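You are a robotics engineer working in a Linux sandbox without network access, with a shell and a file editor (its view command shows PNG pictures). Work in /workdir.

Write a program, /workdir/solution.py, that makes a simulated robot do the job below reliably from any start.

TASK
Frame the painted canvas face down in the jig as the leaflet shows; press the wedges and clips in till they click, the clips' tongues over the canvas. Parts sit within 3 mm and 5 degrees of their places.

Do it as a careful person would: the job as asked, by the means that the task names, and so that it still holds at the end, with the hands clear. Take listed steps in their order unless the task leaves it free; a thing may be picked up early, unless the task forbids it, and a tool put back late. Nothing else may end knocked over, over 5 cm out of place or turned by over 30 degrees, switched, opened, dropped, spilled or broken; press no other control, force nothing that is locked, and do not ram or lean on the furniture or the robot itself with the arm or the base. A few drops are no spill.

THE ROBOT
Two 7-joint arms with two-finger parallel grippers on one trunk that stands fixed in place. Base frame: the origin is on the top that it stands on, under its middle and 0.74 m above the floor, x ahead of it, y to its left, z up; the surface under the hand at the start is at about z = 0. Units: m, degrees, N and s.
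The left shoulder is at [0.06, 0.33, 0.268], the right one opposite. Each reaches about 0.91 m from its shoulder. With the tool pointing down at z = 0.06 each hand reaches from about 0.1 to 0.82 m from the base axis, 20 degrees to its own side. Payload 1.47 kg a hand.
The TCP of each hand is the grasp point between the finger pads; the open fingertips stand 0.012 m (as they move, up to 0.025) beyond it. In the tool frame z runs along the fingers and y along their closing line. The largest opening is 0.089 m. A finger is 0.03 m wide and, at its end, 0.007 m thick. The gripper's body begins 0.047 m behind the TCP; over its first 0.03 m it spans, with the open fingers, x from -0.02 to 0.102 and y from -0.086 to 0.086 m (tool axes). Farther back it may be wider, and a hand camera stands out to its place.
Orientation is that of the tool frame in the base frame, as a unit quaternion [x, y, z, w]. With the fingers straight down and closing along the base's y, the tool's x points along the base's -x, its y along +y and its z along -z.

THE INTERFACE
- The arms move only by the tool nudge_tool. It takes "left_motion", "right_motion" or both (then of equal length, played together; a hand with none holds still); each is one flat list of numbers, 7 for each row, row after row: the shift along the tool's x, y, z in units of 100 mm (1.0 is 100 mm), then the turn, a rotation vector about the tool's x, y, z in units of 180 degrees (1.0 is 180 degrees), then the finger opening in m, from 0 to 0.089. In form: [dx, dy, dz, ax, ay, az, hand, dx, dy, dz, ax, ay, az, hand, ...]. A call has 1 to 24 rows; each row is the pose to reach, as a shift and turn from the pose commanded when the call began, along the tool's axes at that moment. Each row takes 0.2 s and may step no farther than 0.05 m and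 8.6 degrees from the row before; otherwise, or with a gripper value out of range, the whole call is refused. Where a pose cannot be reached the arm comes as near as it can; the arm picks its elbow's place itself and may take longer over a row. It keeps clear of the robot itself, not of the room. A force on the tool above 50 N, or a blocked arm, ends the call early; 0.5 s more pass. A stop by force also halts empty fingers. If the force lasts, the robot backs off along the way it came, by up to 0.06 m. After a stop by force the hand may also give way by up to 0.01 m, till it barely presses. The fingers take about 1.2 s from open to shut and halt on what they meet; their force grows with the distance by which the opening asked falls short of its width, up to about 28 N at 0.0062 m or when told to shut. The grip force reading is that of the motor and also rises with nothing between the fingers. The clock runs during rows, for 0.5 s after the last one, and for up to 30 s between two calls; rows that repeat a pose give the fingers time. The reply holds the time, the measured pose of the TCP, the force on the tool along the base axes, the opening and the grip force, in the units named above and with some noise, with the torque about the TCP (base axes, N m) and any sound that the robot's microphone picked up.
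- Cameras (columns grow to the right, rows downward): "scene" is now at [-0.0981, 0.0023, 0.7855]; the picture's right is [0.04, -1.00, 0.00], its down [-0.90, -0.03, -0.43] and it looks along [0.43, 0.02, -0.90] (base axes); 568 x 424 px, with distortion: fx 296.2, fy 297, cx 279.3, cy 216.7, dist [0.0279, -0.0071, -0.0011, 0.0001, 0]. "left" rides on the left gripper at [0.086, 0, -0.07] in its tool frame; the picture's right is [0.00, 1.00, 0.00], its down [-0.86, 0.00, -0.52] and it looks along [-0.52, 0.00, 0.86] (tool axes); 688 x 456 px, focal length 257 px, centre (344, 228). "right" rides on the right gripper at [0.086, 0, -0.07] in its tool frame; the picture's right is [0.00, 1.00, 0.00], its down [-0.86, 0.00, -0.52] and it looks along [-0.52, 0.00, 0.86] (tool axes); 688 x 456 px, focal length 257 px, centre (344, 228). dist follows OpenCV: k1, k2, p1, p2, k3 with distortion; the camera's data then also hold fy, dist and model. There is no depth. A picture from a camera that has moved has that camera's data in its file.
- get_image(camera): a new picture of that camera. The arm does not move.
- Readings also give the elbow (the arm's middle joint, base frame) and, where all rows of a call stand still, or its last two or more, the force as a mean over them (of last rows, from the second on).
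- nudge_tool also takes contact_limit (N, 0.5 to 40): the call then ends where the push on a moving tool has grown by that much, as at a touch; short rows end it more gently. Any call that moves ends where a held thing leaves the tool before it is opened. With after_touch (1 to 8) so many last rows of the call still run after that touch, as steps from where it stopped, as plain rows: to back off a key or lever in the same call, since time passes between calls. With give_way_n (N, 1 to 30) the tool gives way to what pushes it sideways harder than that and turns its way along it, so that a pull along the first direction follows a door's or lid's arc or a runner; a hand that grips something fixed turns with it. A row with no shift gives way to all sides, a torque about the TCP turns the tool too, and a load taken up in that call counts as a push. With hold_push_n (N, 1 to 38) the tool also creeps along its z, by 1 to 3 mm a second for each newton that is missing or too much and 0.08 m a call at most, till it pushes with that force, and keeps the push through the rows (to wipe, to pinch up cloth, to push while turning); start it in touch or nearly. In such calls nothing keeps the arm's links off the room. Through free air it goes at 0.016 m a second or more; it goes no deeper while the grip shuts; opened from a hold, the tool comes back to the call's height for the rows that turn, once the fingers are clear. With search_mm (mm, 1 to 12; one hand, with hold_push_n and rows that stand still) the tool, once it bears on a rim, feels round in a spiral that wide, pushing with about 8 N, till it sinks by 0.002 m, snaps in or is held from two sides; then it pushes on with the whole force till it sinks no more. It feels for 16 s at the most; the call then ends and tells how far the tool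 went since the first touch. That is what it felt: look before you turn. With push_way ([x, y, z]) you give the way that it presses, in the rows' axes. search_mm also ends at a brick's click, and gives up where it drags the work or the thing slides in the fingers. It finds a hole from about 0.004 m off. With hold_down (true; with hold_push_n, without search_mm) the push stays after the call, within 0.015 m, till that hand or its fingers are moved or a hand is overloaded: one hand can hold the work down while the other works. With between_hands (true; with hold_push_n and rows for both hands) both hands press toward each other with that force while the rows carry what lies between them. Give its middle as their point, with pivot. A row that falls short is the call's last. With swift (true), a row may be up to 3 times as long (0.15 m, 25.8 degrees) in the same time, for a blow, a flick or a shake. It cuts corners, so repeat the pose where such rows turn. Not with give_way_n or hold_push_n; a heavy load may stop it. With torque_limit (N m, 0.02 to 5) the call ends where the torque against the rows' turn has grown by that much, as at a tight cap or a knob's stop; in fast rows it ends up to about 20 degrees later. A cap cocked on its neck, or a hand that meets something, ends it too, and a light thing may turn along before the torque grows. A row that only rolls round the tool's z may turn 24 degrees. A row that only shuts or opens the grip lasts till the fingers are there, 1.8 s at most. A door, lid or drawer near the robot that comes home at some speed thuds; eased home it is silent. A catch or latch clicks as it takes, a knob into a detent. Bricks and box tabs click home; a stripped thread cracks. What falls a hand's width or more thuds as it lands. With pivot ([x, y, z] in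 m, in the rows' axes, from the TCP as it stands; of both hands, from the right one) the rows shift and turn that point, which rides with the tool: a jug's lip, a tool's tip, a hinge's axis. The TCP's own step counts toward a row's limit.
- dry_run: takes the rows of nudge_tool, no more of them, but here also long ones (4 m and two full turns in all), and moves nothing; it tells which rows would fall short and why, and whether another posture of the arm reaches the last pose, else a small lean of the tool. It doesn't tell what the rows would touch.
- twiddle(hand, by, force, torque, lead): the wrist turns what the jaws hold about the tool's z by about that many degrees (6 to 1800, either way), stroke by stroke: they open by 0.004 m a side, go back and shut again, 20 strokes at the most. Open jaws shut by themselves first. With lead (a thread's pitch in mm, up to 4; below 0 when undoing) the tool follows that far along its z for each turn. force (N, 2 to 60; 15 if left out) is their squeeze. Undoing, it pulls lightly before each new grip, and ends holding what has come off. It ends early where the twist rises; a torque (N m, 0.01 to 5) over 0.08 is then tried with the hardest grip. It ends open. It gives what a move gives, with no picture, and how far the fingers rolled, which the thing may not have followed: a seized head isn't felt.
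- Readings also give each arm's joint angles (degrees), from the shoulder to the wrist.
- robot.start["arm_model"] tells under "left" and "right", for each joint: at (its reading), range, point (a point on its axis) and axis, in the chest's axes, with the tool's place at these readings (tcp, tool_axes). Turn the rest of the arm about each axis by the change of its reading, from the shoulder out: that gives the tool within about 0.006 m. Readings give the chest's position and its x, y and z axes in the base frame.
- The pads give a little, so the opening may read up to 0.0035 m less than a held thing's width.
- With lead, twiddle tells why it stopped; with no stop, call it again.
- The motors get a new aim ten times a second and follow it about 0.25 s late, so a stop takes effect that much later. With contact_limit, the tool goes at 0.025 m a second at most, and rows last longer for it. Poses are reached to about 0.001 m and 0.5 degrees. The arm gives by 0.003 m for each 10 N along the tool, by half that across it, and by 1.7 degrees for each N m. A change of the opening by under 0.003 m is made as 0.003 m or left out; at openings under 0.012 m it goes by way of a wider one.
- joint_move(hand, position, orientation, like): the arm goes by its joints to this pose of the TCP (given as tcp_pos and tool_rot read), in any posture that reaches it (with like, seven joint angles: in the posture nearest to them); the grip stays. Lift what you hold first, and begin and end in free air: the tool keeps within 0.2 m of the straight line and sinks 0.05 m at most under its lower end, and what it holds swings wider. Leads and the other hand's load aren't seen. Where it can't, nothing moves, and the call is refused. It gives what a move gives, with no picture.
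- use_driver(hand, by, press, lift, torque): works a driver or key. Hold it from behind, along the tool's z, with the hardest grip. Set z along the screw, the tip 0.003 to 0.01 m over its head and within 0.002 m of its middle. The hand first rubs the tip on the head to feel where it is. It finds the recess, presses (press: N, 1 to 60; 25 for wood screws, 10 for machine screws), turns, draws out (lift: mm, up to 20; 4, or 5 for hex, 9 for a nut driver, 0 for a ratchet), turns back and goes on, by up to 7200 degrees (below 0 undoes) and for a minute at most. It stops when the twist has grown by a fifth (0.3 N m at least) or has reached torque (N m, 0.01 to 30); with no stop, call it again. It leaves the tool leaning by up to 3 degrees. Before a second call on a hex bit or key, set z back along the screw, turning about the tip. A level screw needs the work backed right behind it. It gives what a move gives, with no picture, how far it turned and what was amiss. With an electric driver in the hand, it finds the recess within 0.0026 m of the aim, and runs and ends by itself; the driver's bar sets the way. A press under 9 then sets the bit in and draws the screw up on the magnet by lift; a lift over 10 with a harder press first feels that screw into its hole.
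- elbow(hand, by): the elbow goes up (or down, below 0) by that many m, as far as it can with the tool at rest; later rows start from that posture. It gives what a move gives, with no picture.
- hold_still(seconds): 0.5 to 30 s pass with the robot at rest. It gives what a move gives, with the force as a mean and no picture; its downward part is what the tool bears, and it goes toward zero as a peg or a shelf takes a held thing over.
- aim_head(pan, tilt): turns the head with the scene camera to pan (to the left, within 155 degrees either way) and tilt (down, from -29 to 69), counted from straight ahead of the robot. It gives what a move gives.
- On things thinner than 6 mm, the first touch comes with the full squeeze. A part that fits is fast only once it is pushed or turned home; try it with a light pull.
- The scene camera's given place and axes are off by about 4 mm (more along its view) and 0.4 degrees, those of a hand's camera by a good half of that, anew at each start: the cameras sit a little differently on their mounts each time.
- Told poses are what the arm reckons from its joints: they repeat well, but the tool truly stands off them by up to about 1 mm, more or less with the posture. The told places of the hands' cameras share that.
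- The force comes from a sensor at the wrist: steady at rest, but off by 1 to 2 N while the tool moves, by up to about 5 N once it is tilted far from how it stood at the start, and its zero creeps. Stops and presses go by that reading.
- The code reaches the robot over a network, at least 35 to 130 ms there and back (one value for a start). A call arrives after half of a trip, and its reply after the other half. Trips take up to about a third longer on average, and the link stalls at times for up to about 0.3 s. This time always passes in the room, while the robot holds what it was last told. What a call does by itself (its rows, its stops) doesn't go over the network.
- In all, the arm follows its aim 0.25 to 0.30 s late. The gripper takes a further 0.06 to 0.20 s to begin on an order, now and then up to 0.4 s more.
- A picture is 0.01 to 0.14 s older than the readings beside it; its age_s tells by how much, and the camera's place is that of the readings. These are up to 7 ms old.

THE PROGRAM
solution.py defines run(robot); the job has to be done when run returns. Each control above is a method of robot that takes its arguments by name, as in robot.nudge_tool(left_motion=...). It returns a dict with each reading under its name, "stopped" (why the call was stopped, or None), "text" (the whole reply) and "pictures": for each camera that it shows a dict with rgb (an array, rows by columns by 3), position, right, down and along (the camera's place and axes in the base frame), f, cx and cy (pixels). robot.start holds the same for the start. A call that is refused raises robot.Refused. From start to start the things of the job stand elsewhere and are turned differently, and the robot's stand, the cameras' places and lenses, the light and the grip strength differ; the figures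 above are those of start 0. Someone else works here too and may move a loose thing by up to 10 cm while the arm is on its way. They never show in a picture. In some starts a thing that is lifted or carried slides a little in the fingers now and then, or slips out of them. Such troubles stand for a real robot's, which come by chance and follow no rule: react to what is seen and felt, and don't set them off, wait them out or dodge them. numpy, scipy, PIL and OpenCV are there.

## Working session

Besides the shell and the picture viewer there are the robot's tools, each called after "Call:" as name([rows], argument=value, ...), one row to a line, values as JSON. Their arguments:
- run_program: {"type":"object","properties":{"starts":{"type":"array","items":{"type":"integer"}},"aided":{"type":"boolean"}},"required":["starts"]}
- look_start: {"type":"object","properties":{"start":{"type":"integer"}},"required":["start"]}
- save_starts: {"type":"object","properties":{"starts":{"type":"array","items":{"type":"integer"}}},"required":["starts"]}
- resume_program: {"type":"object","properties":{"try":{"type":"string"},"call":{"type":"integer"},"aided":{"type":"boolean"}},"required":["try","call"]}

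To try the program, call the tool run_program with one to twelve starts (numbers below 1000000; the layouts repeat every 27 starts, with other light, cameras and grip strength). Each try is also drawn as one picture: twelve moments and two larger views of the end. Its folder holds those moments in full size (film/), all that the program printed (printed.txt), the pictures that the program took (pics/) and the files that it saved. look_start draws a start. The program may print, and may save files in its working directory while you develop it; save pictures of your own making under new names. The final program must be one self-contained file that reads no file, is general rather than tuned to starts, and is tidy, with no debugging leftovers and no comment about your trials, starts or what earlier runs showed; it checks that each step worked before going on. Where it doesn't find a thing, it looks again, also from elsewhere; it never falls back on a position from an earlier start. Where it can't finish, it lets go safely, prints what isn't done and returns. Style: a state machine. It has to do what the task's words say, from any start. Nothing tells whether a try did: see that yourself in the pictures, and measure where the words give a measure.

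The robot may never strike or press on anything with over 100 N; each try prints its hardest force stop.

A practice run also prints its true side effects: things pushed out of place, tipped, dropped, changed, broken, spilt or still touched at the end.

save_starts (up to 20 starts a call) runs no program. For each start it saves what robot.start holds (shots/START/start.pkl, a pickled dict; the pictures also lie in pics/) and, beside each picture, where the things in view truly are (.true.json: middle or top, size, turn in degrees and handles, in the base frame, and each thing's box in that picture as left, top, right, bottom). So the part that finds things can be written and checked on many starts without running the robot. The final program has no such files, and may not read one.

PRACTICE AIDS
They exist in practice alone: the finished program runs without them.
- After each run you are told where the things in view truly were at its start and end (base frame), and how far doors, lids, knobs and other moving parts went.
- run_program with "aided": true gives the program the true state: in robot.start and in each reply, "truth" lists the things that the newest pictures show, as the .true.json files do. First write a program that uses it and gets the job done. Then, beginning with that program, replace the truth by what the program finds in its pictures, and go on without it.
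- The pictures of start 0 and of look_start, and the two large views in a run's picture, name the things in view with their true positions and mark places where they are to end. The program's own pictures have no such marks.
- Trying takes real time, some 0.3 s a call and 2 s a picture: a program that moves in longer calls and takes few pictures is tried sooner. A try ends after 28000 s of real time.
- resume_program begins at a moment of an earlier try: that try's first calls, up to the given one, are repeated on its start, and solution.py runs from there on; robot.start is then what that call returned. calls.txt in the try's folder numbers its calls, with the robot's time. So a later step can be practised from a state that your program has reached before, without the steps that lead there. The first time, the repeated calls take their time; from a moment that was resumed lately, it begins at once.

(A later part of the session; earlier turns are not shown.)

```bash
cd /workdir; cat src/f_plan.py
```

```text
# ------------------------------------------------------------------ planning

HOVER = 48.0            # how far above a grip or a seat the hand stops to look
ELBOW_ROOM = 9.0        # how much wider than a part the fingers open around it
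TRAVEL_MARGIN = 9.0
LEANS = (0, 15, -15, 25, -25, 35, -35)
ROLL_LEANS = (20, 13, 27, 34, 45, 56, 63, 70)


@dataclass(eq=False)
class Pinch:
    """Two opposite faces of a part that the pads can close on, and the patches that they must cover."""
    axis: np.ndarray
    centre: np.ndarray
    width: float
    patches: list
    cost: float = 0.0


def patch(xs, ys, zs):
    return box(*[np.linspace(values[0], values[-1], 12 if len(values) > 1 else 1) for values in (xs, ys, zs)])


PINCHES = {
    'moulding': [Pinch(Y, np.array([x, 15, 12]), BACK_WIDTH, [patch((x - 13, x + 13), (15,), (9, 17))], abs(x) / 15)
                 for x in (0, -22, 22)],
    'canvas': [Pinch(q[:3, 0], apply(q, (59.2, 0, 12)), CANVAS_HALF - CANVAS_OPENING,
                     [apply(q, patch((59.2,), (-13, 13), (11, 17)))]) for q in QUARTERS],
    'wedge': [Pinch(Y, 7.5 * Z, 11.6, [patch((x,), (0,), (0, 15)) for x in (-10.8, 10.8)]),
              Pinch(X, 7.5 * Z, 21.7, [patch((0,), (-5.8, 5.8), (0, 15))], 1.0)],
    'clip': [Pinch(Y, 6 * Z, 16.0, [patch((-8, 8), (0,), (0, 12))]),
             Pinch(X, np.array([10, 0, 7]), 36.0, [patch((10,), (-8, 8), zs) for zs in ((0, 12), (7.5, 10.4))], 0.5)],
}
# In a part's own frame: the height of whatever surrounds it in its seat, and how low fingers may go.
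SEAT_RIM = {'moulding': LIP_TOP, 'canvas': BACK_TOP - LIP_TOP, 'wedge': BACK_TOP - POCKET_FLOOR, 'clip': 0.0}
SEAT_FLOORS = {'moulding': (8.4,), 'canvas': (11.0,), 'wedge': (8.0, 5.5), 'clip': (1.2, -3.0)}


@dataclass(eq=False)
class Grip:
    """The tool's pose in a part's frame while it holds the part."""
    pose: np.ndarray
    width: float
    short: float        # how far above its seat the part is when the fingertips reach the seat's rim
    cost: float


@dataclass(eq=False)
class Move:
    """One pick and place: where the part goes, and the arm's postures above both ends."""
    thing: Thing
    arm: Arm
    grip: Grip
    target: np.ndarray
    seat: tuple
    pick: np.ndarray
    place: np.ndarray
    cost: float


def pad_place(pinch, rotation, floors):
    """Where the TCP goes so that the pads cover most of a pinch but keep above each (up, height)."""
    across, along, tip = rotation[:, 0], rotation[:, 2], tip_reach(pinch.width)
    offsets = box(np.arange(-16, 16.1, 0.5), np.arange(-8, 14, 0.25))
    tips = pinch.centre + offsets @ np.array([across, along])
    cover = np.ones(len(tips))
    for points in pinch.patches:
        local = (points - pinch.centre) @ np.c_[across, along]
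        inside = (np.abs(local[:, 0] - offsets[:, :1]) < FINGER_HALF - 1) & (local[:, 1] < offsets[:, 1:] - 0.5)
        cover = np.minimum(cover, inside.mean(axis=1))
    for up, height in floors:
        cover[tips @ up - FINGER_HALF * abs(across @ up) < height] = 0
    best = np.argmax(cover - 0.002 * np.abs(offsets[:, 0]) + 0.002 * np.minimum(offsets[:, 1], 8))
    return tips[best] - tip * along, cover[best]


def grips_between(kind, up_now, up_next, seated):
    """The ways to hold a part that has one direction up when it is taken and another when it is put."""
    corners, grips = SHAPES[kind].corners, []
    for pinch in PINCHES[kind]:
        if max(abs(pinch.axis @ up_now), abs(pinch.axis @ up_next)) > 0.4:
            continue
        start, end = (unit(up - (up @ pinch.axis) * pinch.axis) for up in (up_now, up_next))
        roll = math.degrees(math.atan2(np.cross(start, end) @ pinch.axis, start @ end))
        if abs(roll) > 100:
            continue
        leans = [roll / 2 + lean for lean in LEANS] if abs(roll) < 50 else np.sign(roll) * np.array(ROLL_LEANS)
        for (rank, lean), floor in itertools.product(enumerate(leans), SEAT_FLOORS[kind] if seated else [None]):
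            along = -apply(turn(pinch.axis, lean), start)
            rotation = np.c_[np.cross(pinch.axis, along), pinch.axis, along]
            floors = [(up, (corners @ up).min() + 1.2) for up in (start, end) if kind != 'clip' or up[2] < 0.95]
            if kind == 'moulding' or kind == 'clip' and start[2] > 0.95:
                floors.append((Z, SEAT_FLOORS[kind][0]))
            position, cover = pad_place(pinch, rotation, floors + [(Z, floor)] * seated)
            lowest = position[2] + tip_reach(pinch.width) * along[2] - FINGER_HALF * abs(rotation[2, 0])
            short = max(0.0, SEAT_RIM[kind] + 0.5 - lowest) * seated
            if cover > 0.3:
                cost = pinch.cost + 0.7 * ((rank + 1) // 2) + 6 * max(0, 0.45 - cover) + 0.3 * short
                grips += [Grip(make_pose(rotation, position) @ half, pinch.width, short, cost) for half in QUARTERS[::2]]
    return grips


class Planner:
    """Finds grips, postures and paths that keep the arms and their loads clear of everything."""

    def __init__(self, scene):
        self.scene, self.grips, self.sites, self.banned = scene, {}, {}, []

    def link_room(self, arm, balls, solids, parked):
        """How far the links keep from the bench, the things, the other arm and their own shoulder."""
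        radii = np.r_[LINK_RADII, HAND_RADII]
        other = next(each for each in self.scene.arms if each is not arm)
        links = balls[:, 3:len(LINK_RADII)]
        room = (np.minimum(solids.distance(links), links[..., 2]) - LINK_RADII[3:]).min(axis=1)
        others = other.balls((other.home if parked else other.joints)[None])[1][0]
        between = np.linalg.norm(balls[:, 1:, None] - others, axis=3)
        between[:, :, 0] = np.linalg.norm(np.maximum(balls[:, 1:] - others[0], (-np.inf, -np.inf, 0)), axis=2)
        own = np.linalg.norm(balls[:, 8:, None] - balls[:, None, :2], axis=3)
        return np.min([room, (between - radii[1:, None] - radii).min(axis=(1, 2)) - 10,
                       between[:, :-2, :-2].min(axis=(1, 2)) - ARM_GAP,
                       (own - radii[8:, None] - radii[:2]).min(axis=(1, 2))], axis=0)

    def site(self, arm, tool, width, without=(), hover=HOVER):
        """The cost and posture for coming straight down to a tool pose, or None where the arm can't."""
        key = (arm.name, tool.round(2).tobytes(), width, tuple(without), hover)
        if key not in self.sites:
            self.sites[key] = self._site(arm, tool, width, without, hover)
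        return self.sites[key]

    def _site(self, arm, tool, width, without, hover):
        if np.linalg.norm(tool[:2, 3] - arm.base[:2]) > 900 or any(
                name == arm.name and max(apart(tool, pose)) < 8 for name, pose in self.banned):
            return None
        points = apply(tool, np.concatenate([hand_points(width + gap, 3.5) for gap in {0, ELBOW_ROOM * (width > 0)}]))
        points = points + np.array([0, 10, hover])[:, None, None] * Z
        near = [thing for thing in self.scene.things if thing not in without
                and np.linalg.norm(thing.middle - tool[:3, 3]) < thing.shape.radius + 230]
        firm = [thing for thing in near if thing.seat or thing.kind == 'jig' or self.scene.carries(thing, tool)]
        if points[..., 2].min() < 0.5 or any(thing.distance(points) < 0.2 for thing in firm):
            return None
        room = min([self.scene.fixed.distance(points).min() - 6]
                   + [thing.distance(points) - 4 * (thing.kind == 'leaflet') for thing in near if thing not in firm])
        low = arm.postures(tool) if room > 1.5 else []
        if not len(low):
            return None
        high, reached = arm.solve(shift(z=hover) @ tool, low)
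        solids = self.scene.solids(without)
        links = np.minimum(*(self.link_room(arm, arm.balls(joints)[1], solids, True) for joints in (low, high)))
        costs = (np.abs(low[:, 2]) + 0.15 * np.maximum(12 - links, 0) + 0.35 * max(7 - room, 0)
                 + 3 * np.maximum(np.abs(low[:, 3] - 2.0) - 0.85, 0) + 3 * np.maximum(np.abs(low[:, 6]) - 2.7, 0))
        costs[~(reached & arm.comfortable(high) & (links > 0))] = np.inf
        return (costs.min(), high[costs.argmin()]) if np.isfinite(costs.min()) else None

    def forget(self):
        self.sites = {}

    def moves(self, thing, pose, targets):
        """Every workable move of a part from a pose to one of the (target, seat, cost), the likeliest first."""
        trials = []
        for target, seat, cost in targets:
            key = (thing.kind, tuple(pose[2, :3].round(2)), tuple(target[2, :3].round(2)), seat is not None)
            if key not in self.grips:
                self.grips[key] = grips_between(thing.kind, pose[2, :3], target[2, :3], seat is not None)
            for grip, arm in itertools.product(self.grips[key], self.scene.arms):
                reach = [np.linalg.norm(apply(p @ grip.pose, (0, 0, -250))[:2] - arm.base[:2]) for p in (pose, target)]
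                strain = sum(max(abs(r - 450) - 170, 0) for r in reach) / 50
                low_camera = sum(max(-(p @ grip.pose)[2, 0], 0) for p in (pose, target))
                if max(reach) < 800:
                    trials.append((cost + grip.cost + 2 * low_camera, strain, arm, grip, target, seat))
        for cost, _, arm, grip, target, seat in sorted(trials, key=lambda trial: trial[0] + trial[1]):
            pick = self.site(arm, pose @ grip.pose, grip.width, [thing])
            place = pick and self.site(arm, shift(z=grip.short) @ target @ grip.pose, grip.width, [thing])
            if place:
                travel = np.abs(pick[1] - place[1]).max() / 8
                yield Move(thing, arm, grip, target, seat, pick[1], place[1], cost + pick[0] + place[0] + travel)

    def chain(self, thing, pose, seats, length):
        """The first of so many moves that bring a part from a pose into one of the seats, and their cost."""
        if length == 1:
            moves = itertools.islice(self.moves(thing, pose, seats), 12)
            return min(moves, key=lambda move: move.cost, default=None)
        if not any(self.site(arm, pose @ grip.pose, grip.width, [thing]) for arm in self.scene.arms
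                   for grip in self.any_grips(thing.kind, pose)):
            return None
        found, tried = [], []
        for move in self.moves(thing, pose, self.scene.stations(thing, pose, length - 1)):
            if any(move.target is target for target in tried):
                continue
            tried.append(move.target)
            rest = self.chain(thing, move.target, seats, length - 1)
            if rest:
                move.cost += rest.cost + 1
                found.append(move)
            if len(found) >= (4 if length == 2 else 1) or len(tried) >= (30 if length == 2 else 8):
                break
        return min(found, key=lambda move: move.cost, default=None)

    def any_grips(self, kind, pose):
        key = (kind, tuple(pose[2, :3].round(2)))
        if key not in self.grips:
            self.grips[key] = grips_between(kind, pose[2, :3], pose[2, :3], False)
        return self.grips[key]

    def viewpoint(self, arm, spot, distances, avoid=()):
        """A posture from which the arm's camera sees a spot, from other directions than those to avoid."""
        solids, trials = self.scene.solids(), []
        for (rank, distance), slant, heading in itertools.product(enumerate(distances), (20, 0, 35), range(0, 360, 30)):
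            camera = (shift(*spot) @ turn(Z, heading) @ turn(X, 180 - slant) @ shift(z=-distance) @ turn(X, -11))
            tool = camera @ inverse(arm.mount)
            nearest = min([np.linalg.norm(unit(camera[:3, 3] - spot) - other) for other in avoid], default=1)
            wrist = np.linalg.norm(apply(tool, (0, 0, -250))[:2] - arm.base[:2])
            if wrist < 800 and not solids.hide((spot + 25 * Z)[None], camera[:3, 3])[0]:
                trials.append((rank + abs(slant - 20) / 25 + apart(tool, arm.pose)[1] / 150
                               + max(abs(wrist - 450) - 170, 0) / 60 + 4 * max(1 - 2 * nearest, 0), tool))
        for _, tool in sorted(trials, key=lambda trial: trial[0])[:70]:
            site = self._site(arm, tool, arm.asked, (), 0.0)
            if site and site[0] < 2.2 and self.room(arm, site[1][None], self.outline(arm), solids)[0] > TRAVEL_MARGIN:
                return site[1], tool
        return None

    @staticmethod
    def outline(arm, load=None):
        """Points over the hand and over the (shape, pose in the tool frame) that it carries."""
        points = [hand_points(max(arm.width, 0), 8)]
        if load:
            points += [apply(load[1], each[::len(each) // 150 + 1]) for each in (load[0].points, load[0].skin)]
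        return np.concatenate(points)

    def room(self, arm, joints, outline, solids):
        poses, balls = arm.balls(joints)
        points = apply_many(poses, outline)
        return np.minimum(np.minimum(solids.distance(points), points[..., 2]).min(axis=1),
                          self.link_room(arm, balls, solids, False) + TRAVEL_MARGIN)

    def path(self, arm, goal, outline, without=(), low=False):
        """Postures that lead to the goal, each reached from the last by turning all joints evenly."""
        solids, start = self.scene.obstacles(without), arm.joints
        end_rooms = self.room(arm, np.array([start, goal]), outline, solids)
        shares = np.linspace(0, 1, 5)[:, None]
        seeds = start + shares * (goal - start)
        poses = arm.forward(seeds)[0]
        poses[:, 2, 3] = poses[0, 2, 3] + shares[:, 0] * (poses[-1, 2, 3] - poses[0, 2, 3])
        detours = [shift(x, 0, z) for x in (0, -70, -150, 70) for z in (0, 30, 90, 200, 330)]
        vias, reached = arm.solve(np.concatenate([d @ poses for d in detours]), np.tile(seeds, (len(detours), 1)))
        vias = vias[reached & arm.comfortable(vias)]
        nodes = np.r_[[start, goal], vias]
        places = arm.forward(nodes)[0][:, :3, 3]
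        level = max(places[0, 2], places[1, 2])
        sound = {0: True, 1: True}

        def length(a, b):
            return (np.abs(nodes[a] - nodes[b]).max() + np.linalg.norm(places[a] - places[b]) / 400 + 0.5
                    + max(places[b, 2] - level, 0) / (25 if low else 300))

        def is_free(a, b):
            if b not in sound:
                sound[b] = self.room(arm, nodes[[b]], outline, solids)[0] > TRAVEL_MARGIN
            if not sound[b]:
                return False
            count = int(np.abs(nodes[a] - nodes[b]).max() / 0.1 + np.linalg.norm(places[a] - places[b]) / 25) + 3
            shares = np.linspace(0, 1, count)
            joints = nodes[a] + shares[:, None] * (nodes[b] - nodes[a])
            way = arm.forward(joints)[0][:, :3, 3]
            stray = way - places[a] - shares[:, None] * (places[b] - places[a])
            if (np.linalg.norm(stray, axis=1).max() > 140 or way[:, 2].min() < way[[0, -1], 2].min() - 30
                    or low and stray[:, 2].max() > 25):
                return False
            margin = np.full(count, TRAVEL_MARGIN)
            for end, index in ((a, 0), (b, -1)):
                if end < 2:
                    margin = np.minimum(margin, end_rooms[end] - 1 + np.linalg.norm(way - way[index], axis=1) / 8)
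            return (self.room(arm, joints, outline, solids) > margin).all()

        queue, came_from, checks = [(0.0, 0.0, 0, 0)], {}, 0
        while queue and checks < 1500:
            _, cost, node, before = heapq.heappop(queue)
            checks += node not in came_from
            if node in came_from or node and not is_free(before, node):
                continue
            came_from[node] = before
            if node == 1:
                route = [1]
                while came_from[route[-1]]:
                    route.append(came_from[route[-1]])
                return nodes[route[::-1]]
            for other in set(range(1, len(nodes))) - set(came_from):
                total = cost + length(node, other)
                heapq.heappush(queue, (total + (length(other, 1) if other > 1 else 0), total, other, node))
        raise Trouble(f'no clear path for the {arm.name} arm')
```

```bash
cd /workdir; cat src/g_job.py src/h_run.py
```

```text
# ------------------------------------------------------------------ the job

STEPS = ('moulding', 'wedge', 'canvas', 'clip')
SURVEY_HEIGHT = 420.0
TOUCH, CLICK_PUSHES = 3.0, (24.0, 32.0, 38.0)                                # N
SEAT_PUSH = {'moulding': 6.0, 'wedge': 8.0, 'canvas': 3.0, 'clip': 8.0}     # N
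# How far above its seat a part is when it stands on the seat's rim, and when it has surely gone in.
ON_RIM = {'moulding': STOP_TOP - PLATE_TOP, 'wedge': SEAT_RIM['wedge'], 'canvas': SEAT_RIM['canvas'], 'clip': PIN_LENGTH}
GONE_IN = {'moulding': 2.0, 'wedge': 6.2, 'canvas': 2.5, 'clip': 4.6}
# Where a part is tried around the place at which its seat was seen, along and across the camera's view.
TRIES = [(0, 0), (0, 0), (1.2, 0), (-1.2, 0), (0, 1.2), (0, -1.2), (2.4, 0), (-2.4, 0),
         (1.4, 1.4), (-1.4, -1.4), (-1.4, 1.4), (1.4, -1.4)]
SQUASH = {'canvas': 14.0}       # how far a soft part gives in the grip
MOST_TROUBLES, MOST_SWEEPS = 40, 3


class Job:
    """The state machine: each state is a method that returns the next one."""

    def __init__(self, robot):
        self.arms = [Arm(robot, name) for name in ('right', 'left')]
        self.scene = Scene(self.arms)
        self.planner = Planner(self.scene)
        self.views = []         # the pictures taken before the cameras were calibrated
        self.move = None        # the pick and place under way
        self.origin = None      # the pose and the seat from which its part was taken
        self.held = None        # the pose of the part in the tool frame, while it is held
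        self.site = None        # the arm's name and the tool pose that it is working toward
        self.spots = []         # the places that are still to be searched
        self.looked = []        # the places that were searched, each with the direction it was seen from
        self.tries = self.clicks = self.troubles = self.sweeps = 0

    def run(self, state):
        while state:
            try:
                state = state()
            except Trouble as trouble:
                print('Trouble:', trouble)
                self.troubles += 1
                state = self.recover if self.troubles <= MOST_TROUBLES else self.give_up

    # -------------------------------------------------------------- motions that the states share

    def go(self, arm, joints, pose=None):
        """Take an arm to a posture by a clear path, once the other arm is out of the way."""
        for other in self.arms:
            if other is not arm and np.abs(other.joints - other.home).max() > 0.3:
                self.travel(other, other.home)
        self.travel(arm, joints, pose)

    def travel(self, arm, joints, pose=None):
        loaded = self.held is not None and arm is self.move.arm
        outline = self.planner.outline(arm, (self.move.thing.shape, self.held) if loaded else None)
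        route = self.planner.path(arm, joints, outline, [self.move.thing] if loaded else [], loaded)
        poses = list(arm.forward(route)[0])
        for posture, goal in zip(route, poses if pose is None else poses[:-1] + [pose]):
            reply = arm.swing(posture, goal)
            self.check_hold()
            if reply['stopped']:
                raise Trouble(f'the {arm.name} arm was stopped: {reply["stopped"]}')

    def go_above(self, arms, tools, width, without=(), hover=HOVER):
        """Go above the handiest and most upright of some tool poses; gives the arm and that pose."""
        sites = [(self.planner.site(arm, tool, width, without, hover), arm, tool) for arm in arms for tool in tools]
        sites = [(site[0] + np.abs(site[1] - arm.joints).max() + 15 * np.linalg.norm(tool[:2, 2]), site[1], arm, tool)
                 for site, arm, tool in sites if site]
        if not sites:
            raise Trouble('no arm gets there')
        _, joints, arm, tool = min(sites, key=lambda site: site[0])
        self.site = (arm.name, tool)
        arm.grip(width)
        self.go(arm, joints, shift(z=hover) @ tool)
        return arm, tool

    def look_at(self, arms, spot, distances, avoid=()):
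        """A picture of a spot by the first of these arms that can take one, or None."""
        for arm in arms:
            viewpoint = self.planner.viewpoint(arm, spot, distances, avoid)
            if viewpoint:
                self.site = (arm.name, viewpoint[1])
                self.go(arm, *viewpoint)
                return arm.look()
        return None

    def arms_near(self, spot):
        return sorted(self.arms, key=lambda arm: np.linalg.norm(arm.pose[:3, 3] - spot))

    def check_hold(self):
        if self.held is not None:
            arm, thing = self.move.arm, self.move.thing
            thing.pose = arm.pose @ self.held
            if not -4 - SQUASH.get(thing.kind, 0) < arm.width - self.move.grip.width < 4:
                self.held = self.site = None
                raise Trouble(f'the {thing.kind} is not in the fingers')

    def lower(self, arm, tool, force=TOUCH, step=1.0):
        """Go to a pose but stop at a touch; gives how far above that pose the tool ends."""
        arm.glide(tool, step=step, contact_limit=force)
        self.check_hold()
        return arm.pose[2, 3] - tool[2, 3]

    def rise(self, arm, height):
        arm.glide(shift(z=height) @ arm.aim)
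        self.check_hold()

    # -------------------------------------------------------------- getting to know the bench

    def survey(self):
        """Look over the whole bench from above with each hand, till the jig and the leaflet are found."""
        for arm in self.arms:
            if arm.pose[2, 3] < 330:
                self.rise(arm, 335 - arm.pose[2, 3])
            arm.grip(0)
        for x, arm in itertools.product((330, 230, 420), self.arms):
            for y in (-60, 190, 440):
                camera = shift(x, arm.side * y, SURVEY_HEIGHT) @ turn(Z, -90 * arm.side) @ make_pose(np.c_[Y, X, -Z], 0)
                tool = camera @ inverse(arm.mount)
                for joints in arm.postures(tool)[:1]:
                    self.go(arm, joints, tool)
                    self.views.append(arm.look())
                    self.scene.find_landmarks(self.views[-1])
            if arm is self.arms[-1] and self.scene.one('jig') and self.scene.one('leaflet'):
                return self.calibrate
        return self.give_up

    def calibrate(self):
        """Measure each arm's height on the jig's plate and its camera's place against the jig."""
        jig, leaflet = self.scene.one('jig'), self.scene.one('leaflet')
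        jig.pose, jig.seat = shift(z=-jig.pose[2, 3]) @ jig.pose, FIXED
        for arm in self.arms[::-1]:
            self.touch_plate(arm, jig)
            directions = []
            for distance, offset in ((250, 70 * Y), (180, -60 * X), (230, -70 * Y), (170, 30 * X)):
                view = self.look_at([arm], jig.middle + offset, (distance,), directions)
                if view:
                    self.views.append(view)
                    directions.append(unit(view.eye - jig.middle - offset))
            pose = calibrate(arm, jig.pose, [view for view in self.views if view.arm is arm])
            if arm is self.arms[-1]:
                jig.pose = pose
            arm.revise(pose[:3, 3] - jig.pose[:3, 3])
            arm.slack = 4
        leaflet.pose[2, 3], leaflet.seen_from = 0, np.inf
        self.scene.things = [jig, leaflet]
        for view in self.views:
            view.mask_hand()
            self.scene.observe(view)
        self.views = []
        return self.choose

    def touch_plate(self, arm, jig):
        spot = shift(*jig.middle[:2], PLATE_TOP + tip_reach(0))
        tools = [spot @ turn(Z, heading) @ shift(along, 0, 1) @ DOWNWARD for heading in range(0, 360, 45) for along in (0, 40)]
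        tool = self.go_above([arm], tools, 0, (), 20.0)[1]
        self.lower(arm, shift(z=4) @ tool, step=4.0)
        self.lower(arm, shift(z=-5) @ tool, 2.5)
        height = arm.pose[2, 3] - spot[2, 3]
        if arm.reply['stopped'] and abs(height) < 3:
            arm.revise(height * Z)
        self.rise(arm, 40)

    def search(self):
        """Look at one more spot of the bench: first where parts were lost, then everywhere."""
        for thing in self.scene.lost:
            self.spots = [thing.middle * (1, 1, 0)] * 3 + self.spots
        self.scene.lost = []
        if not self.spots:
            self.sweeps += 1
            if self.sweeps > MOST_SWEEPS:
                return self.give_up
            self.planner.banned = []
            self.spots = self.scene.sweep()
        spot = self.spots.pop(0)
        avoid = [direction for place, direction in self.looked[-40:] if np.linalg.norm(place - spot) < 80]
        view = self.look_at(self.arms_near(spot), spot, (230, 300, 180), avoid)
        if view:
            self.looked.append((spot, unit(view.eye - spot)))
            self.scene.observe(view)
        return self.choose

    # -------------------------------------------------------------- one pick and place

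    def choose(self):
        """Plan the next move of the first step that is not done."""
        self.move = self.site = None
        self.planner.forget()
        if self.views or not self.scene.one('jig'):
            return self.survey
        missing = self.scene.missing()
        self.scene.lost = [thing for thing in self.scene.lost if thing.kind in missing]
        kind = next((kind for kind in STEPS if self.undone(kind)), None)
        if kind is None:
            return self.leave
        if self.unpressed():
            return self.press
        if any(thing.seat == IN_HAND for thing in self.scene.lost):
            return self.search
        loose = sorted((thing for thing in self.scene.of_kind(kind) if thing.loose),
                       key=lambda thing: (thing.seat is None, thing.failures, -thing.score))
        for length in range(1, 5):
            moves = (self.planner.chain(thing, thing.pose, self.scene.open_seats(thing), length) for thing in loose)
            moves = list(itertools.islice(filter(None, moves), 4 if length == 1 else 2))
            if moves:
                self.move, self.spots = min(moves, key=lambda move: move.cost + 3 * move.thing.failures), []
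                return self.approach
        return self.search

    def undone(self, kind):
        """How many parts of a kind are not yet in their seats, or not yet pressed home."""
        return COUNTS[kind] - sum(thing.framed and (thing.clicked or kind not in SMALL) for thing in self.scene.of_kind(kind))

    def unpressed(self):
        return next((thing for thing in self.scene.things if thing.kind in SMALL and thing.framed and not thing.clicked), None)

    def approach(self):
        """Go above the part with open fingers and look at it closely."""
        move = self.move
        arm, thing, planned = move.arm, move.thing, move.thing.pose
        self.site = (arm.name, planned @ move.grip.pose)
        arm.grip(move.grip.width + ELBOW_ROOM)
        self.go(arm, move.pick, shift(z=HOVER) @ planned @ move.grip.pose)
        self.scene.observe(arm.look())
        if thing not in self.scene.things:
            return self.choose
        thing.pose = nearest_likeness(thing.kind, thing.pose, planned)
        distance, angle = apart(thing.pose, planned)
        self.planner.forget()
        if distance > 10 or angle > 15 or not self.planner.site(arm, thing.pose @ move.grip.pose, move.grip.width, [thing]):
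            return self.choose
        return self.grasp

    def grasp(self):
        """Come down around the part and shut the fingers, which square it up between them."""
        move = self.move
        arm, thing, tool = move.arm, move.thing, move.thing.pose @ move.grip.pose
        arm.glide(shift(z=HOVER - 15) @ tool)
        if self.lower(arm, tool, step=3.0) > 2.5:
            raise Trouble(f'the fingers met something above the {thing.kind}')
        if arm.reply['stopped']:
            self.rise(arm, 1.0)
        if thing.kind not in SMALL and has_shifted(thing.shape, thing.pose, arm.look()):
            raise Trouble(f'the {thing.kind} has been moved')
        arm.grip(0, rest=5 if thing.kind in SQUASH else 1)
        off = untwist(inverse(arm.pose) @ tool) * (1, 0, 1, 0, 1, 0)
        self.held, self.origin = twist(off) @ inverse(move.grip.pose), (thing.pose, thing.seat)
        thing.seat, self.clicks = IN_HAND, arm.clicks
        self.check_hold()
        return self.carry

    def carry(self):
        move, self.tries = self.move, 0
        self.site = (move.arm.name, shift(z=move.grip.short) @ move.target @ move.grip.pose)
        self.rise(move.arm, 30)
        self.go(move.arm, move.place, shift(z=HOVER) @ self.site[1])
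        return self.sight

    def sight(self):
        """Look at the part in the fingers and at the place where it is to go."""
        move = self.move
        arm, thing = move.arm, move.thing
        view = arm.look()
        before = self.held
        if thing.kind == 'canvas':
            slid, support = fit_held(thing.shape.squeezed(self.held, arm.width / move.grip.width), np.eye(4), view)
            self.held = slid @ self.held
        else:
            self.held, support = fit_held(thing.shape, self.held, view)
        print('held', thing.kind, d6(before, self.held), round(support, 2), 'err', arm.error)
        thing.pose = view.tool @ self.held
        if move.seat and move.seat[0] != 'block':
            self.scene.locate(view)
            move.target = nearest_likeness(thing.kind, self.scene.seat_pose(move.seat), move.target)
        else:
            self.scene.observe(view)
            if move.seat:
                if not self.scene.one('block'):
                    raise Trouble('the block has gone')
                self.scene.refit(self.scene.one('block'), view, spread_of((3, 3, 0), (0, 0, 2)))
                move.target = make_pose(move.target[:3, :3], self.scene.seat_pose(move.seat)[:3, 3])
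        if not move.seat:
            return self.set_down
        return self.feel if thing.kind in SMALL else self.insert

    def feel(self):
        """Touch the rim of the seat with the part, to learn how far it stands out of the fingers."""
        move = self.move
        arm, thing = move.arm, move.thing
        tool = shift(*7 * arm.pose[:2, 1], ON_RIM[thing.kind]) @ move.target @ inverse(self.held)
        arm.glide(shift(z=12) @ tool)
        early = self.lower(arm, shift(z=-6) @ tool, 2.0) - 6
        print('feel', round(early, 1), arm.force)
        if not arm.reply['stopped'] or early > 10:
            raise Trouble(f'the rim of the seat for the {thing.kind} is not where it was seen')
        ray = unit(thing.middle - (arm.pose @ arm.mount)[:3, 3])
        self.held = inverse(arm.pose) @ shift(*ray[:2] * early / max(-ray[2], 0.5), -early) @ arm.pose @ self.held
        self.rise(arm, 6)
        return self.insert

    def insert(self):
        """Lower the part into its seat; where it stays on the rim, lift it and try close by."""
        move = self.move
        arm, kind = move.arm, move.thing.kind
        tool = move.target @ inverse(self.held)
        along, across = TRIES[self.tries]
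        tool = shift(*along * np.cross(tool[:3, 1], Z) + across * tool[:3, 1]) @ tool
        if kind == 'moulding':
            outward = shift(*-4 * move.target[:3, 1])
            arm.swing(arm.joints, shift(z=28) @ outward @ tool)
            self.lower(arm, shift(z=ON_RIM[kind] + 1.4) @ outward @ tool, step=3.0)
            self.lower(arm, shift(z=ON_RIM[kind] + 1.4) @ tool, 10)
        else:
            arm.swing(arm.joints, shift(z=ON_RIM[kind] + 7) @ tool)
        gap = self.lower(arm, shift(z=move.grip.short - 1) @ tool, SEAT_PUSH[kind]) + move.grip.short - 1
        print('gap', kind, move.seat, self.tries, round(gap, 1), round(move.grip.short, 1), arm.force)
        if gap < GONE_IN[kind]:
            return self.release
        self.rise(arm, ON_RIM[kind] + 20 - gap)
        self.tries += 1
        if self.tries == len(TRIES):
            raise Trouble(f'the {kind} does not go into its seat')
        return self.sight if self.tries % 4 == 1 else self.insert

    def set_down(self):
        """Put the part down on the mat."""
        move = self.move
        tool = move.target @ inverse(self.held)
        move.arm.glide(shift(z=25) @ tool)
        self.lower(move.arm, shift(z=-3) @ tool, step=2.0)
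        return self.release

    def release(self):
        move = self.move
        arm, thing = move.arm, move.thing
        self.held, thing.pose, thing.seat, thing.seen_from = None, move.target, move.seat, np.inf
        thing.clicked = thing.framed and arm.clicks > self.clicks
        arm.grip(move.grip.width + ELBOW_ROOM)
        self.rise(arm, HOVER)
        return self.check

    def check(self):
        """See whether the part has stayed where it was put; a wedge is felt when it is pressed."""
        thing = self.move.thing
        if thing.loose:
            self.scene.observe(self.move.arm.look())
            print('put', thing in self.scene.things, d6(self.move.target, thing.pose), round(thing.score, 2))
        elif thing.kind != 'wedge':
            view = self.move.arm.look()
            self.scene.locate(view)
            if not self.scene.sits(thing, view) and not thing.clicked:
                thing.seat = None
                self.scene.observe(view)
                raise Trouble(f'the {thing.kind} does not sit in its place')
        return self.choose

    def press(self):
        """Press a wedge or a clip home with the shut fingertips, till it clicks."""
        thing = self.unpressed()
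        top = thing.pose @ shift(z=WEDGE_HEIGHT if thing.kind == 'wedge' else CLIP_TOP)
        tools = [top @ shift(z=1) @ turn(Z, heading) @ turn(Y, lean) @ DOWNWARD
                 @ shift(np.sign(lean) * (FINGER_HALF - 0.5), 0, -tip_reach(0))
                 for lean in LEANS for heading in range(0, 360, 30)]
        arm, tool = self.go_above(self.arms, tools, 0, [thing], 15.0)
        clicks = arm.clicks
        gap = self.lower(arm, shift(z=-4) @ tool, 2.0) - 3
        print('touch', round(gap, 1))
        if not arm.reply['stopped'] or gap > GONE_IN[thing.kind] + 0.5:
            thing.seat = IN_HAND
            self.scene.lose(thing)
            raise Trouble(f'the {thing.kind} does not stand in its seat')
        for force in CLICK_PUSHES:
            if arm.clicks == clicks:
                arm.glide(arm.aim, rest=8, hold_push_n=force, push_way=(-arm.aim[2, :3]).tolist())
                print(force, round(arm.pose[2, 3] - tool[2, 3] + 1, 1), arm.force, arm.clicks - clicks)
        thing.clicked = arm.clicks > clicks
        self.rise(arm, HOVER + 12)
        if not thing.clicked:
            raise Trouble(f'the {thing.kind} did not click')
        return self.choose

    # -------------------------------------------------------------- when things go wrong, and the end

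    def recover(self):
        """Get the hands clear; a part in the fingers is put back, and one that fell is sought."""
        move = self.move
        if self.site:
            self.planner.banned.append(self.site)
        self.site = None
        if move:
            move.thing.failures += 1
        if self.held is not None and self.origin:
            (move.target, move.seat), move.place, self.origin = self.origin, move.pick, None
            return self.carry
        if move and move.thing.seat == IN_HAND:
            self.move = self.held = None
            self.scene.lose(move.thing)
            self.let_go(move.arm, move.grip.width + ELBOW_ROOM)
        for arm in self.arms:
            if arm.pose[2, 3] < 100:
                self.rise(arm, 110 - arm.pose[2, 3])
        if move:
            self.scene.observe(move.arm.look())
        return self.choose

    def let_go(self, arm, opening):
        """Set whatever is between the fingers down where it is, and open them."""
        if arm.asked == 0 and arm.width > 2:
            self.lower(arm, shift(z=tip_reach(arm.width) - arm.pose[2, 3]) @ arm.aim, step=3.0)
        arm.grip(max(opening, arm.width + ELBOW_ROOM))

    def give_up(self):
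        """Let go safely and tell what is not done."""
        print('Not done:', ', '.join(f'{self.undone(kind)} of {COUNTS[kind]} {kind}' for kind in STEPS if self.undone(kind)))
        self.held = None
        for arm in self.arms:
            with contextlib.suppress(Trouble):
                self.let_go(arm, 0)
                self.rise(arm, max(150 - arm.pose[2, 3], 0))
        return self.leave

    def leave(self):
        """Take both hands away from the work."""
        for arm in self.arms:
            with contextlib.suppress(Trouble):
                self.travel(arm, arm.home)
        return None


def run(robot):
    job = Job(robot)
    job.run(job.survey)
```

```bash
cd /workdir; cat src/t_log.py; cat src/t_x.py; cat dev/ts.sh; cat dev/p1.py; cat dev/build.py; cat dev/ed.py; cat dev/lg.py; ls runs | tail -30
```

```text
import pickle, time, copy, os, functools, traceback
np.set_printoptions(precision=2, suppress=True, linewidth=170)
TRACE, LOOKS = [], []
class Spy:
    def __init__(self, robot):
        self._r, self.n, self.start, self.Refused, self.truth = robot, 0, robot.start, robot.Refused, None
    def __getattr__(self, name):
        if name.startswith('_'): raise AttributeError(name)
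        f = getattr(self._r, name)
        def call(**k):
            self.n += 1
            try:
                r = f(**k)
            except self.Refused as e:
                TRACE.append('%d %s REFUSED %s' % (self.n, name, e)); raise
            self.truth = r.get('truth', self.truth)
            if name != 'get_image':
                h = k.get('hand') or ('left' if 'left_motion' in k else 'right')
                o = {a: b for a, b in k.items() if 'motion' not in a and a not in ('hand', 'position', 'orientation', 'like')}
                extra = {a: b for a, b in r.items() if not a.startswith(('left', 'right', 'chest', 'head', 'stopped')) and a not in ('t', 'text', 'pictures', 'truth', 'stopped')}
                TRACE.append('%d t%.0f %s %s %s p%s F%s w%.1f %s %s' % (self.n, r['t'], name[:5], h[0], ' '.join('%s=%s' % (a[:4], b) for a, b in o.items()), (1000 * np.array(r[h + '_tcp_pos'])).round(1), np.round(r[h + '_ft_force'], 1), 1000 * r[h + '_grip_width'], ('TOUCH' if 'as was asked' in (r['stopped'] or '') else r['stopped'] or ''), extra or ''))
                if os.environ.get('TXT') or 'click' in r['text'] or 'thud' in r['text'] or 'search_mm' in k: TRACE.append('   TXT ' + ' | '.join(l for l in r['text'].split('\n') if not l.startswith(('left_', 'right_', 'chest', 'head', 't:')) and 'truth' not in l)[:500])
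            return r
        return call
def snapshot(job):
    arms = {a.name: {k: copy.deepcopy(v) for k, v in a.__dict__.items() if k not in ('robot', 'reply')} for a in job.arms}
    things = [dict(t.__dict__) for t in job.scene.things]
    m = job.move and dict(job.move.__dict__, thing=job.scene.things.index(job.move.thing) if job.move.thing in job.scene.things else None, arm=job.move.arm.name, grip=dict(job.move.grip.__dict__))
    rest = {k: v for k, v in job.__dict__.items() if k not in ('arms', 'scene', 'planner', 'views', 'move') and not callable(v)}
    return copy.deepcopy(dict(arms=arms, things=things, move=m, rest=rest, on_mat=job.scene.on_mat, lost=[dict(t.__dict__) for t in job.scene.lost], banned=job.planner.banned))
def restore(job, s):
    s = copy.deepcopy(s)
    for a in job.arms: a.__dict__.update(s['arms'][a.name])
    job.scene.things = []
    for t in s['things']:
        x = Thing(t['kind'], t['pose']); x.__dict__.update(t); job.scene.things.append(x)
    job.scene.lost = [Thing(**t) for t in s.get('lost', [])]; job.planner.banned = s.get('banned', [])
    job.scene.on_mat = s['on_mat']; job.__dict__.update(s['rest'])
    m = s['move']
    job.move = m and m['thing'] is not None and Move(**dict(m, thing=job.scene.things[m['thing']], arm=next(a for a in job.arms if a.name == m['arm']), grip=Grip(**m['grip']))) or None
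STATES = "survey calibrate choose search approach grasp carry sight feel set_down insert release press check inspect leave recover put_back give_up nudge clear drag".split()
def d6(a,b): return untwist(inverse(a)@b)*[1,1,1,57.3,57.3,57.3]
def run(robot):
    global print
    spy, states, t0 = Spy(robot), [], time.process_time()
    resume = globals().get('RESUME')
    if resume:
        old = pickle.load(open('/workdir/runs/%s/log.pkl' % resume[0], 'rb'))
        now, spy.start = robot.start, old['start']
    job = Job(spy)
    real_print = print
    def print(*a):
        TRACE.append('>> ' + ' '.join(map(str, a)))
    look = Arm.look
    def spied(arm):
        s = snapshot(job); v = look(arm)
        LOOKS.append(dict(n=spy.n, state=states[-1][1], arm=arm.name, told=v.told, opening=v.opening, focal=v.focal, centre=v.centre, snap=s, truth=spy.truth))
        TRACE.append('%d look %s' % (spy.n, arm.name))
        return v
    Arm.look = spied
    def wrap(name, f):
        @functools.wraps(f)
        def state():
            states.append((spy.n, name, snapshot(job))); m = job.move
            TRACE.append('== %s @%d cpu%.0f' % (name, spy.n, time.process_time() - t0) + (' %s %s->%s %s w%.0f cost%.1f' % (m.thing.kind, m.thing.middle.round(), m.seat or m.target[:2, 3].round(), m.arm.name, m.grip.width, m.cost) if name == 'approach' else ''))
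            if globals().get('STOP') and STOP(job, name): return None
            return f()
        return state
    for name in STATES:
        if hasattr(job, name): setattr(job, name, wrap(name, getattr(job, name)))
    first = job.survey
    if resume:
        n, name, s = [x for x in old['states'] if x[0] == resume[1] and (len(resume) < 3 or x[1] == resume[2])][0]
        restore(job, s); spy.n = n; first = getattr(job, name)
        for a in job.arms: a.note(now); a.aim = a.__dict__.get("aim") if "aim" in s["arms"][a.name] else a.pose
    try:
        job.run(first)
    except Exception:
        print(traceback.format_exc())
    states.append((spy.n, 'choose', snapshot(job)))
    open('trace.txt', 'w').write('\n'.join(TRACE) + '\n')
    pickle.dump(dict(looks=LOOKS, states=states, start=spy.start), open('log.pkl', 'wb'))
    real_print('\n'.join(l[3:160] for l in TRACE if l.startswith('>> ') and ('Not done' in l or 'Trouble' in l or 'Traceback' in l or 'done' in l))[-900:])
    real_print('calls', spy.n, 'looks', len(LOOKS), 'cpu', round(time.process_time() - t0), 'troubles', job.troubles)
def STOP(job,name): return job.troubles>6 or job.sweeps>1
#!/bin/bash
# very compact log: approaches, troubles, odd numbers
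python3 - "$@" <<'P'
import sys,glob,re
for r in sys.argv[1:]:
  for f in sorted(glob.glob('/workdir/runs/%s/trace.txt'%r)):
    out=[];ns=0
    for l in open(f):
        l=l.strip()
        if l.startswith('== search'): ns+=1;continue
        m=re.match(r"== approach @(\d+) cpu\d+ (\w+) \[ *(-?\d+)\. +(-?\d+)\..*?\]->(.*) (\w+) w(\d+) cost(.*)",l)
        if m or 'Trouble' in l or 'Not done' in l or 'Error' in l:
            if ns: out.append(' S%d'%ns);ns=0
        if m:
            t=m[5];t=t[2:4]+t[-2] if t[0]=='(' else 'mat'
            out.append(' |%s %s(%s,%s)>%s %s%s c%s'%(m[1],m[2][:2],m[3],m[4],t,m[6][0],m[7] if m[2] in('clip','wedge') else '',m[8]))
        elif l.startswith('>> gap'):
            g=l.split(')')[1].split()
            if int(g[0]): out.append(' t'+g[0])
        elif l.startswith('>> feel'):
            if abs(float(l.split()[2]))>1.8: out.append(' f'+l.split()[2])
        elif l.startswith('>> put False'): out.append(' PUT?')
        elif l.startswith(('>> 32','>> 38')): out.append(' N'+l[3:5])
        elif 'Trouble' in l or 'Not done' in l or 'Error' in l: out.append(' !'+l.replace('>> Trouble: the ','')[:45])
        elif 'heard' in l and 'snap' not in l: out.append(' h:'+l.split('heard')[1][3:25])
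    print(f.split('/')[3],''.join(out),'S%d'%ns if ns else '')
P
from tr import *
def layout(k):
    vs,T=start_views(k);arms=[v.arm for v in vs];sc=Scene(arms);rng=np.random.default_rng(k)
    for t in T:
        kk,P=truth_pose(t)
        if kk=='clip': P=shift(P[0,3],P[1,3])@turn(Z,rng.uniform(0,360))@resting('clip',Y*rng.choice([-1,1]))
        if kk in SHAPES: sc.things.append(Thing(kk,P,1,seat=FIXED if kk=='pad' else None))
    b=sc.one('block').pose[:3,3];sc.things.append(Thing('jig',shift(b[0]-45,b[1]-420),1))
    sc.on_mat=(sc.cells[:,0]<700)&(sc.cells[:,1]<b[1]+230)&(sc.cells[:,1]>b[1]-1050)
    for a in arms:
        a.joints=a.postures(shift(300, a.side * 620, 330) @ turn(Z, 180 + a.side * 50) @ DOWNWARD)[0];a.pose=a.forward(a.joints[None])[0][0]
    return sc
if __name__=='__main__':
  for k in map(int,sys.argv[1:]):
    sc=layout(k);pl=Planner(sc);print('==',k,sc.one('jig').middle,sc.missing());t0=time.time()
    park={a:a.joints for a in sc.arms}
    for kind in ('moulding','wedge','canvas','clip'):
        for _ in range(20):
            loose=[t for t in sc.of_kind(kind) if not t.seat or t.seat[0]=='block']
            if not loose or (kind!='moulding' and len([t for t in sc.of_kind('moulding') if t.seat])<4): break
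            t=time.time();pl.forget();m=None
            for n in (1,2,3,4):
                ms=[]
                for th in loose:
                    ms+=filter(None,[pl.chain(th,th.pose,sc.open_seats(th),n)])
                    if ms: break
                if ms: m=ms[0];break
            if not m: print('STUCK',kind,[t.middle for t in loose],round(time.time()-t,1));break
            t1=time.time();a=m.arm;a.width=m.grip.width
            try:
                p1=pl.path(a,m.pick,pl.outline(a));a.joints=m.pick
                p2=pl.path(a,m.place,pl.outline(a,(m.thing.shape,inverse(m.grip.pose))),[m.thing],True)
            except Trouble as e: print(e);p1=p2=[]
            a.joints=park[a]
            lean=[round(math.degrees(math.acos(-(p@m.grip.pose)[2,2]))) for p in (m.thing.pose,m.target)]
            print(kind[:4],m.thing.middle.round(),'n',n,a.name[0],m.seat or m.target[:2,3].round(),'w',m.grip.width,'lean',lean,'short %.1f cost %.1f'%(m.grip.short,m.cost),'q3',np.degrees([m.pick[2],m.place[2]]).round(),'hops',len(p1),len(p2),'t %.1f %.1f'%(t1-t,time.time()-t1))
            m.thing.pose,m.thing.seat=m.target,m.seat
    print('total',round(time.time()-t0))
import sys,glob,os
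def source(tail=None):
    s=''.join(open(f).read() for f in sorted(glob.glob('/workdir/src/[a-h]_*.py')))
    if tail:
        for t in tail.split(','): s+='\n\n'+open('/workdir/src/%s.py'%t).read()
    return s.rstrip()+'\n'
if __name__=='__main__':
    open('/workdir/solution.py','w').write(source(sys.argv[1] if len(sys.argv)>1 else None))
def sub(p,a,b,n=1):
    p='/workdir/src/'+p+'.py' if '/' not in p else p
    s=open(p).read(); assert a in s,(p,a); open(p,'w').write(s.replace(a,b) if n==0 else s.replace(a,b,n))
def between(p,a,b,new):
    p='/workdir/src/'+p+'.py'
    s=open(p).read(); i=s.index(a); j=s.index(b,i) if b else len(s); open(p,'w').write(s[:i]+new+s[j:])
from tr import *
from PIL import Image
exec(open('/workdir/src/t_log.py').read().split('STATES =')[0].replace('np.set_printoptions','#'))
class Log:
    def __init__(s,run):
        s.dir=glob.glob('/workdir/runs/%s*'%run)[0]; s.D=pickle.load(open(s.dir+'/log.pkl','rb'))
        s.looks={l['n']:l for l in s.D['looks']}
        s.files=sorted(glob.glob(s.dir+'/pics/*_left.png')+glob.glob(s.dir+'/pics/*_right.png'),key=lambda f:int(os.path.basename(f).split('_')[0]))
        s.files=[f for f in s.files if not os.path.basename(f).startswith('000_')][-len(s.looks):]
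        s.files=dict(zip(s.looks,s.files))
    def job(s,snap):
        rb=Rb();rb.start=s.D['start'];j=Job(rb);restore(j,snap);return j
    def state(s,n,name=None):
        return s.job([x for x in s.D['states'] if x[0]==n and name in (None,x[1])][0][2])
    def at(s,n,job=None):
        l=s.looks[n];j=job or s.job(l['snap']);a=next(a for a in j.arms if a.name==l['arm'])
        cam=l['told']@a.mount;a.pose=shift(*-a.error)@l['told'];a.width=l['opening']
        pic=dict(rgb=np.array(Image.open(s.files[n]).convert('RGB')),right=cam[:3,0],down=cam[:3,1],along=cam[:3,2],position=cam[:3,3]/1000,f=l['focal'],cx=l['centre'][0]+.5,cy=l['centre'][1]+.5)
        return j,View(a,pic)
    def after(s,n):
        return s.job([x for x in s.D['states'] if x[0]>=n][0][2])
    def truth(s,n): return s.looks[n]['truth']
def zoom(view,things,centre,half=60,scale=5,screens=(),dots=True):
    c=view.project(np.asarray(centre,float))[0];u0,v0=int(c[0]-half),int(c[1]-half)
    im=cv2.warpAffine(bgr(dict(rgb=view.rgb)),np.array([[scale,0,(.5-u0)*scale-.5],[0,scale,(.5-v0)*scale-.5]]),(int(2*half*scale),)*2,flags=cv2.INTER_CUBIC)
    im=(255*(im/255.)**0.7).astype(np.uint8)
    for t in things if dots else []:
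        e=match_edges(view,t.shape,t.pose,2,screens)
        if len(e.points):
            for u,v in (view.project(e.points)[0]+.5-(u0,v0))*scale: cv2.circle(im,(int(u),int(v)),1,(255,255,0),-1)
    return im
def d6(a,b): return untwist(inverse(a)@b)*[1,1,1,57.3,57.3,57.3]
006_start22
007_start1
008_start1
009_start1
010_start1
011_start1
012_start1
013_start1
014_start1
015_start1
016_start1
017_start1
018_start1
019_start1
020_start1
020_start2
020_start3
021_start1
022_start1
023_start1
024_start1
024_start11
024_start13
024_start15
024_start16
024_start4
024_start5
024_start9
025_start21
026_start0
```

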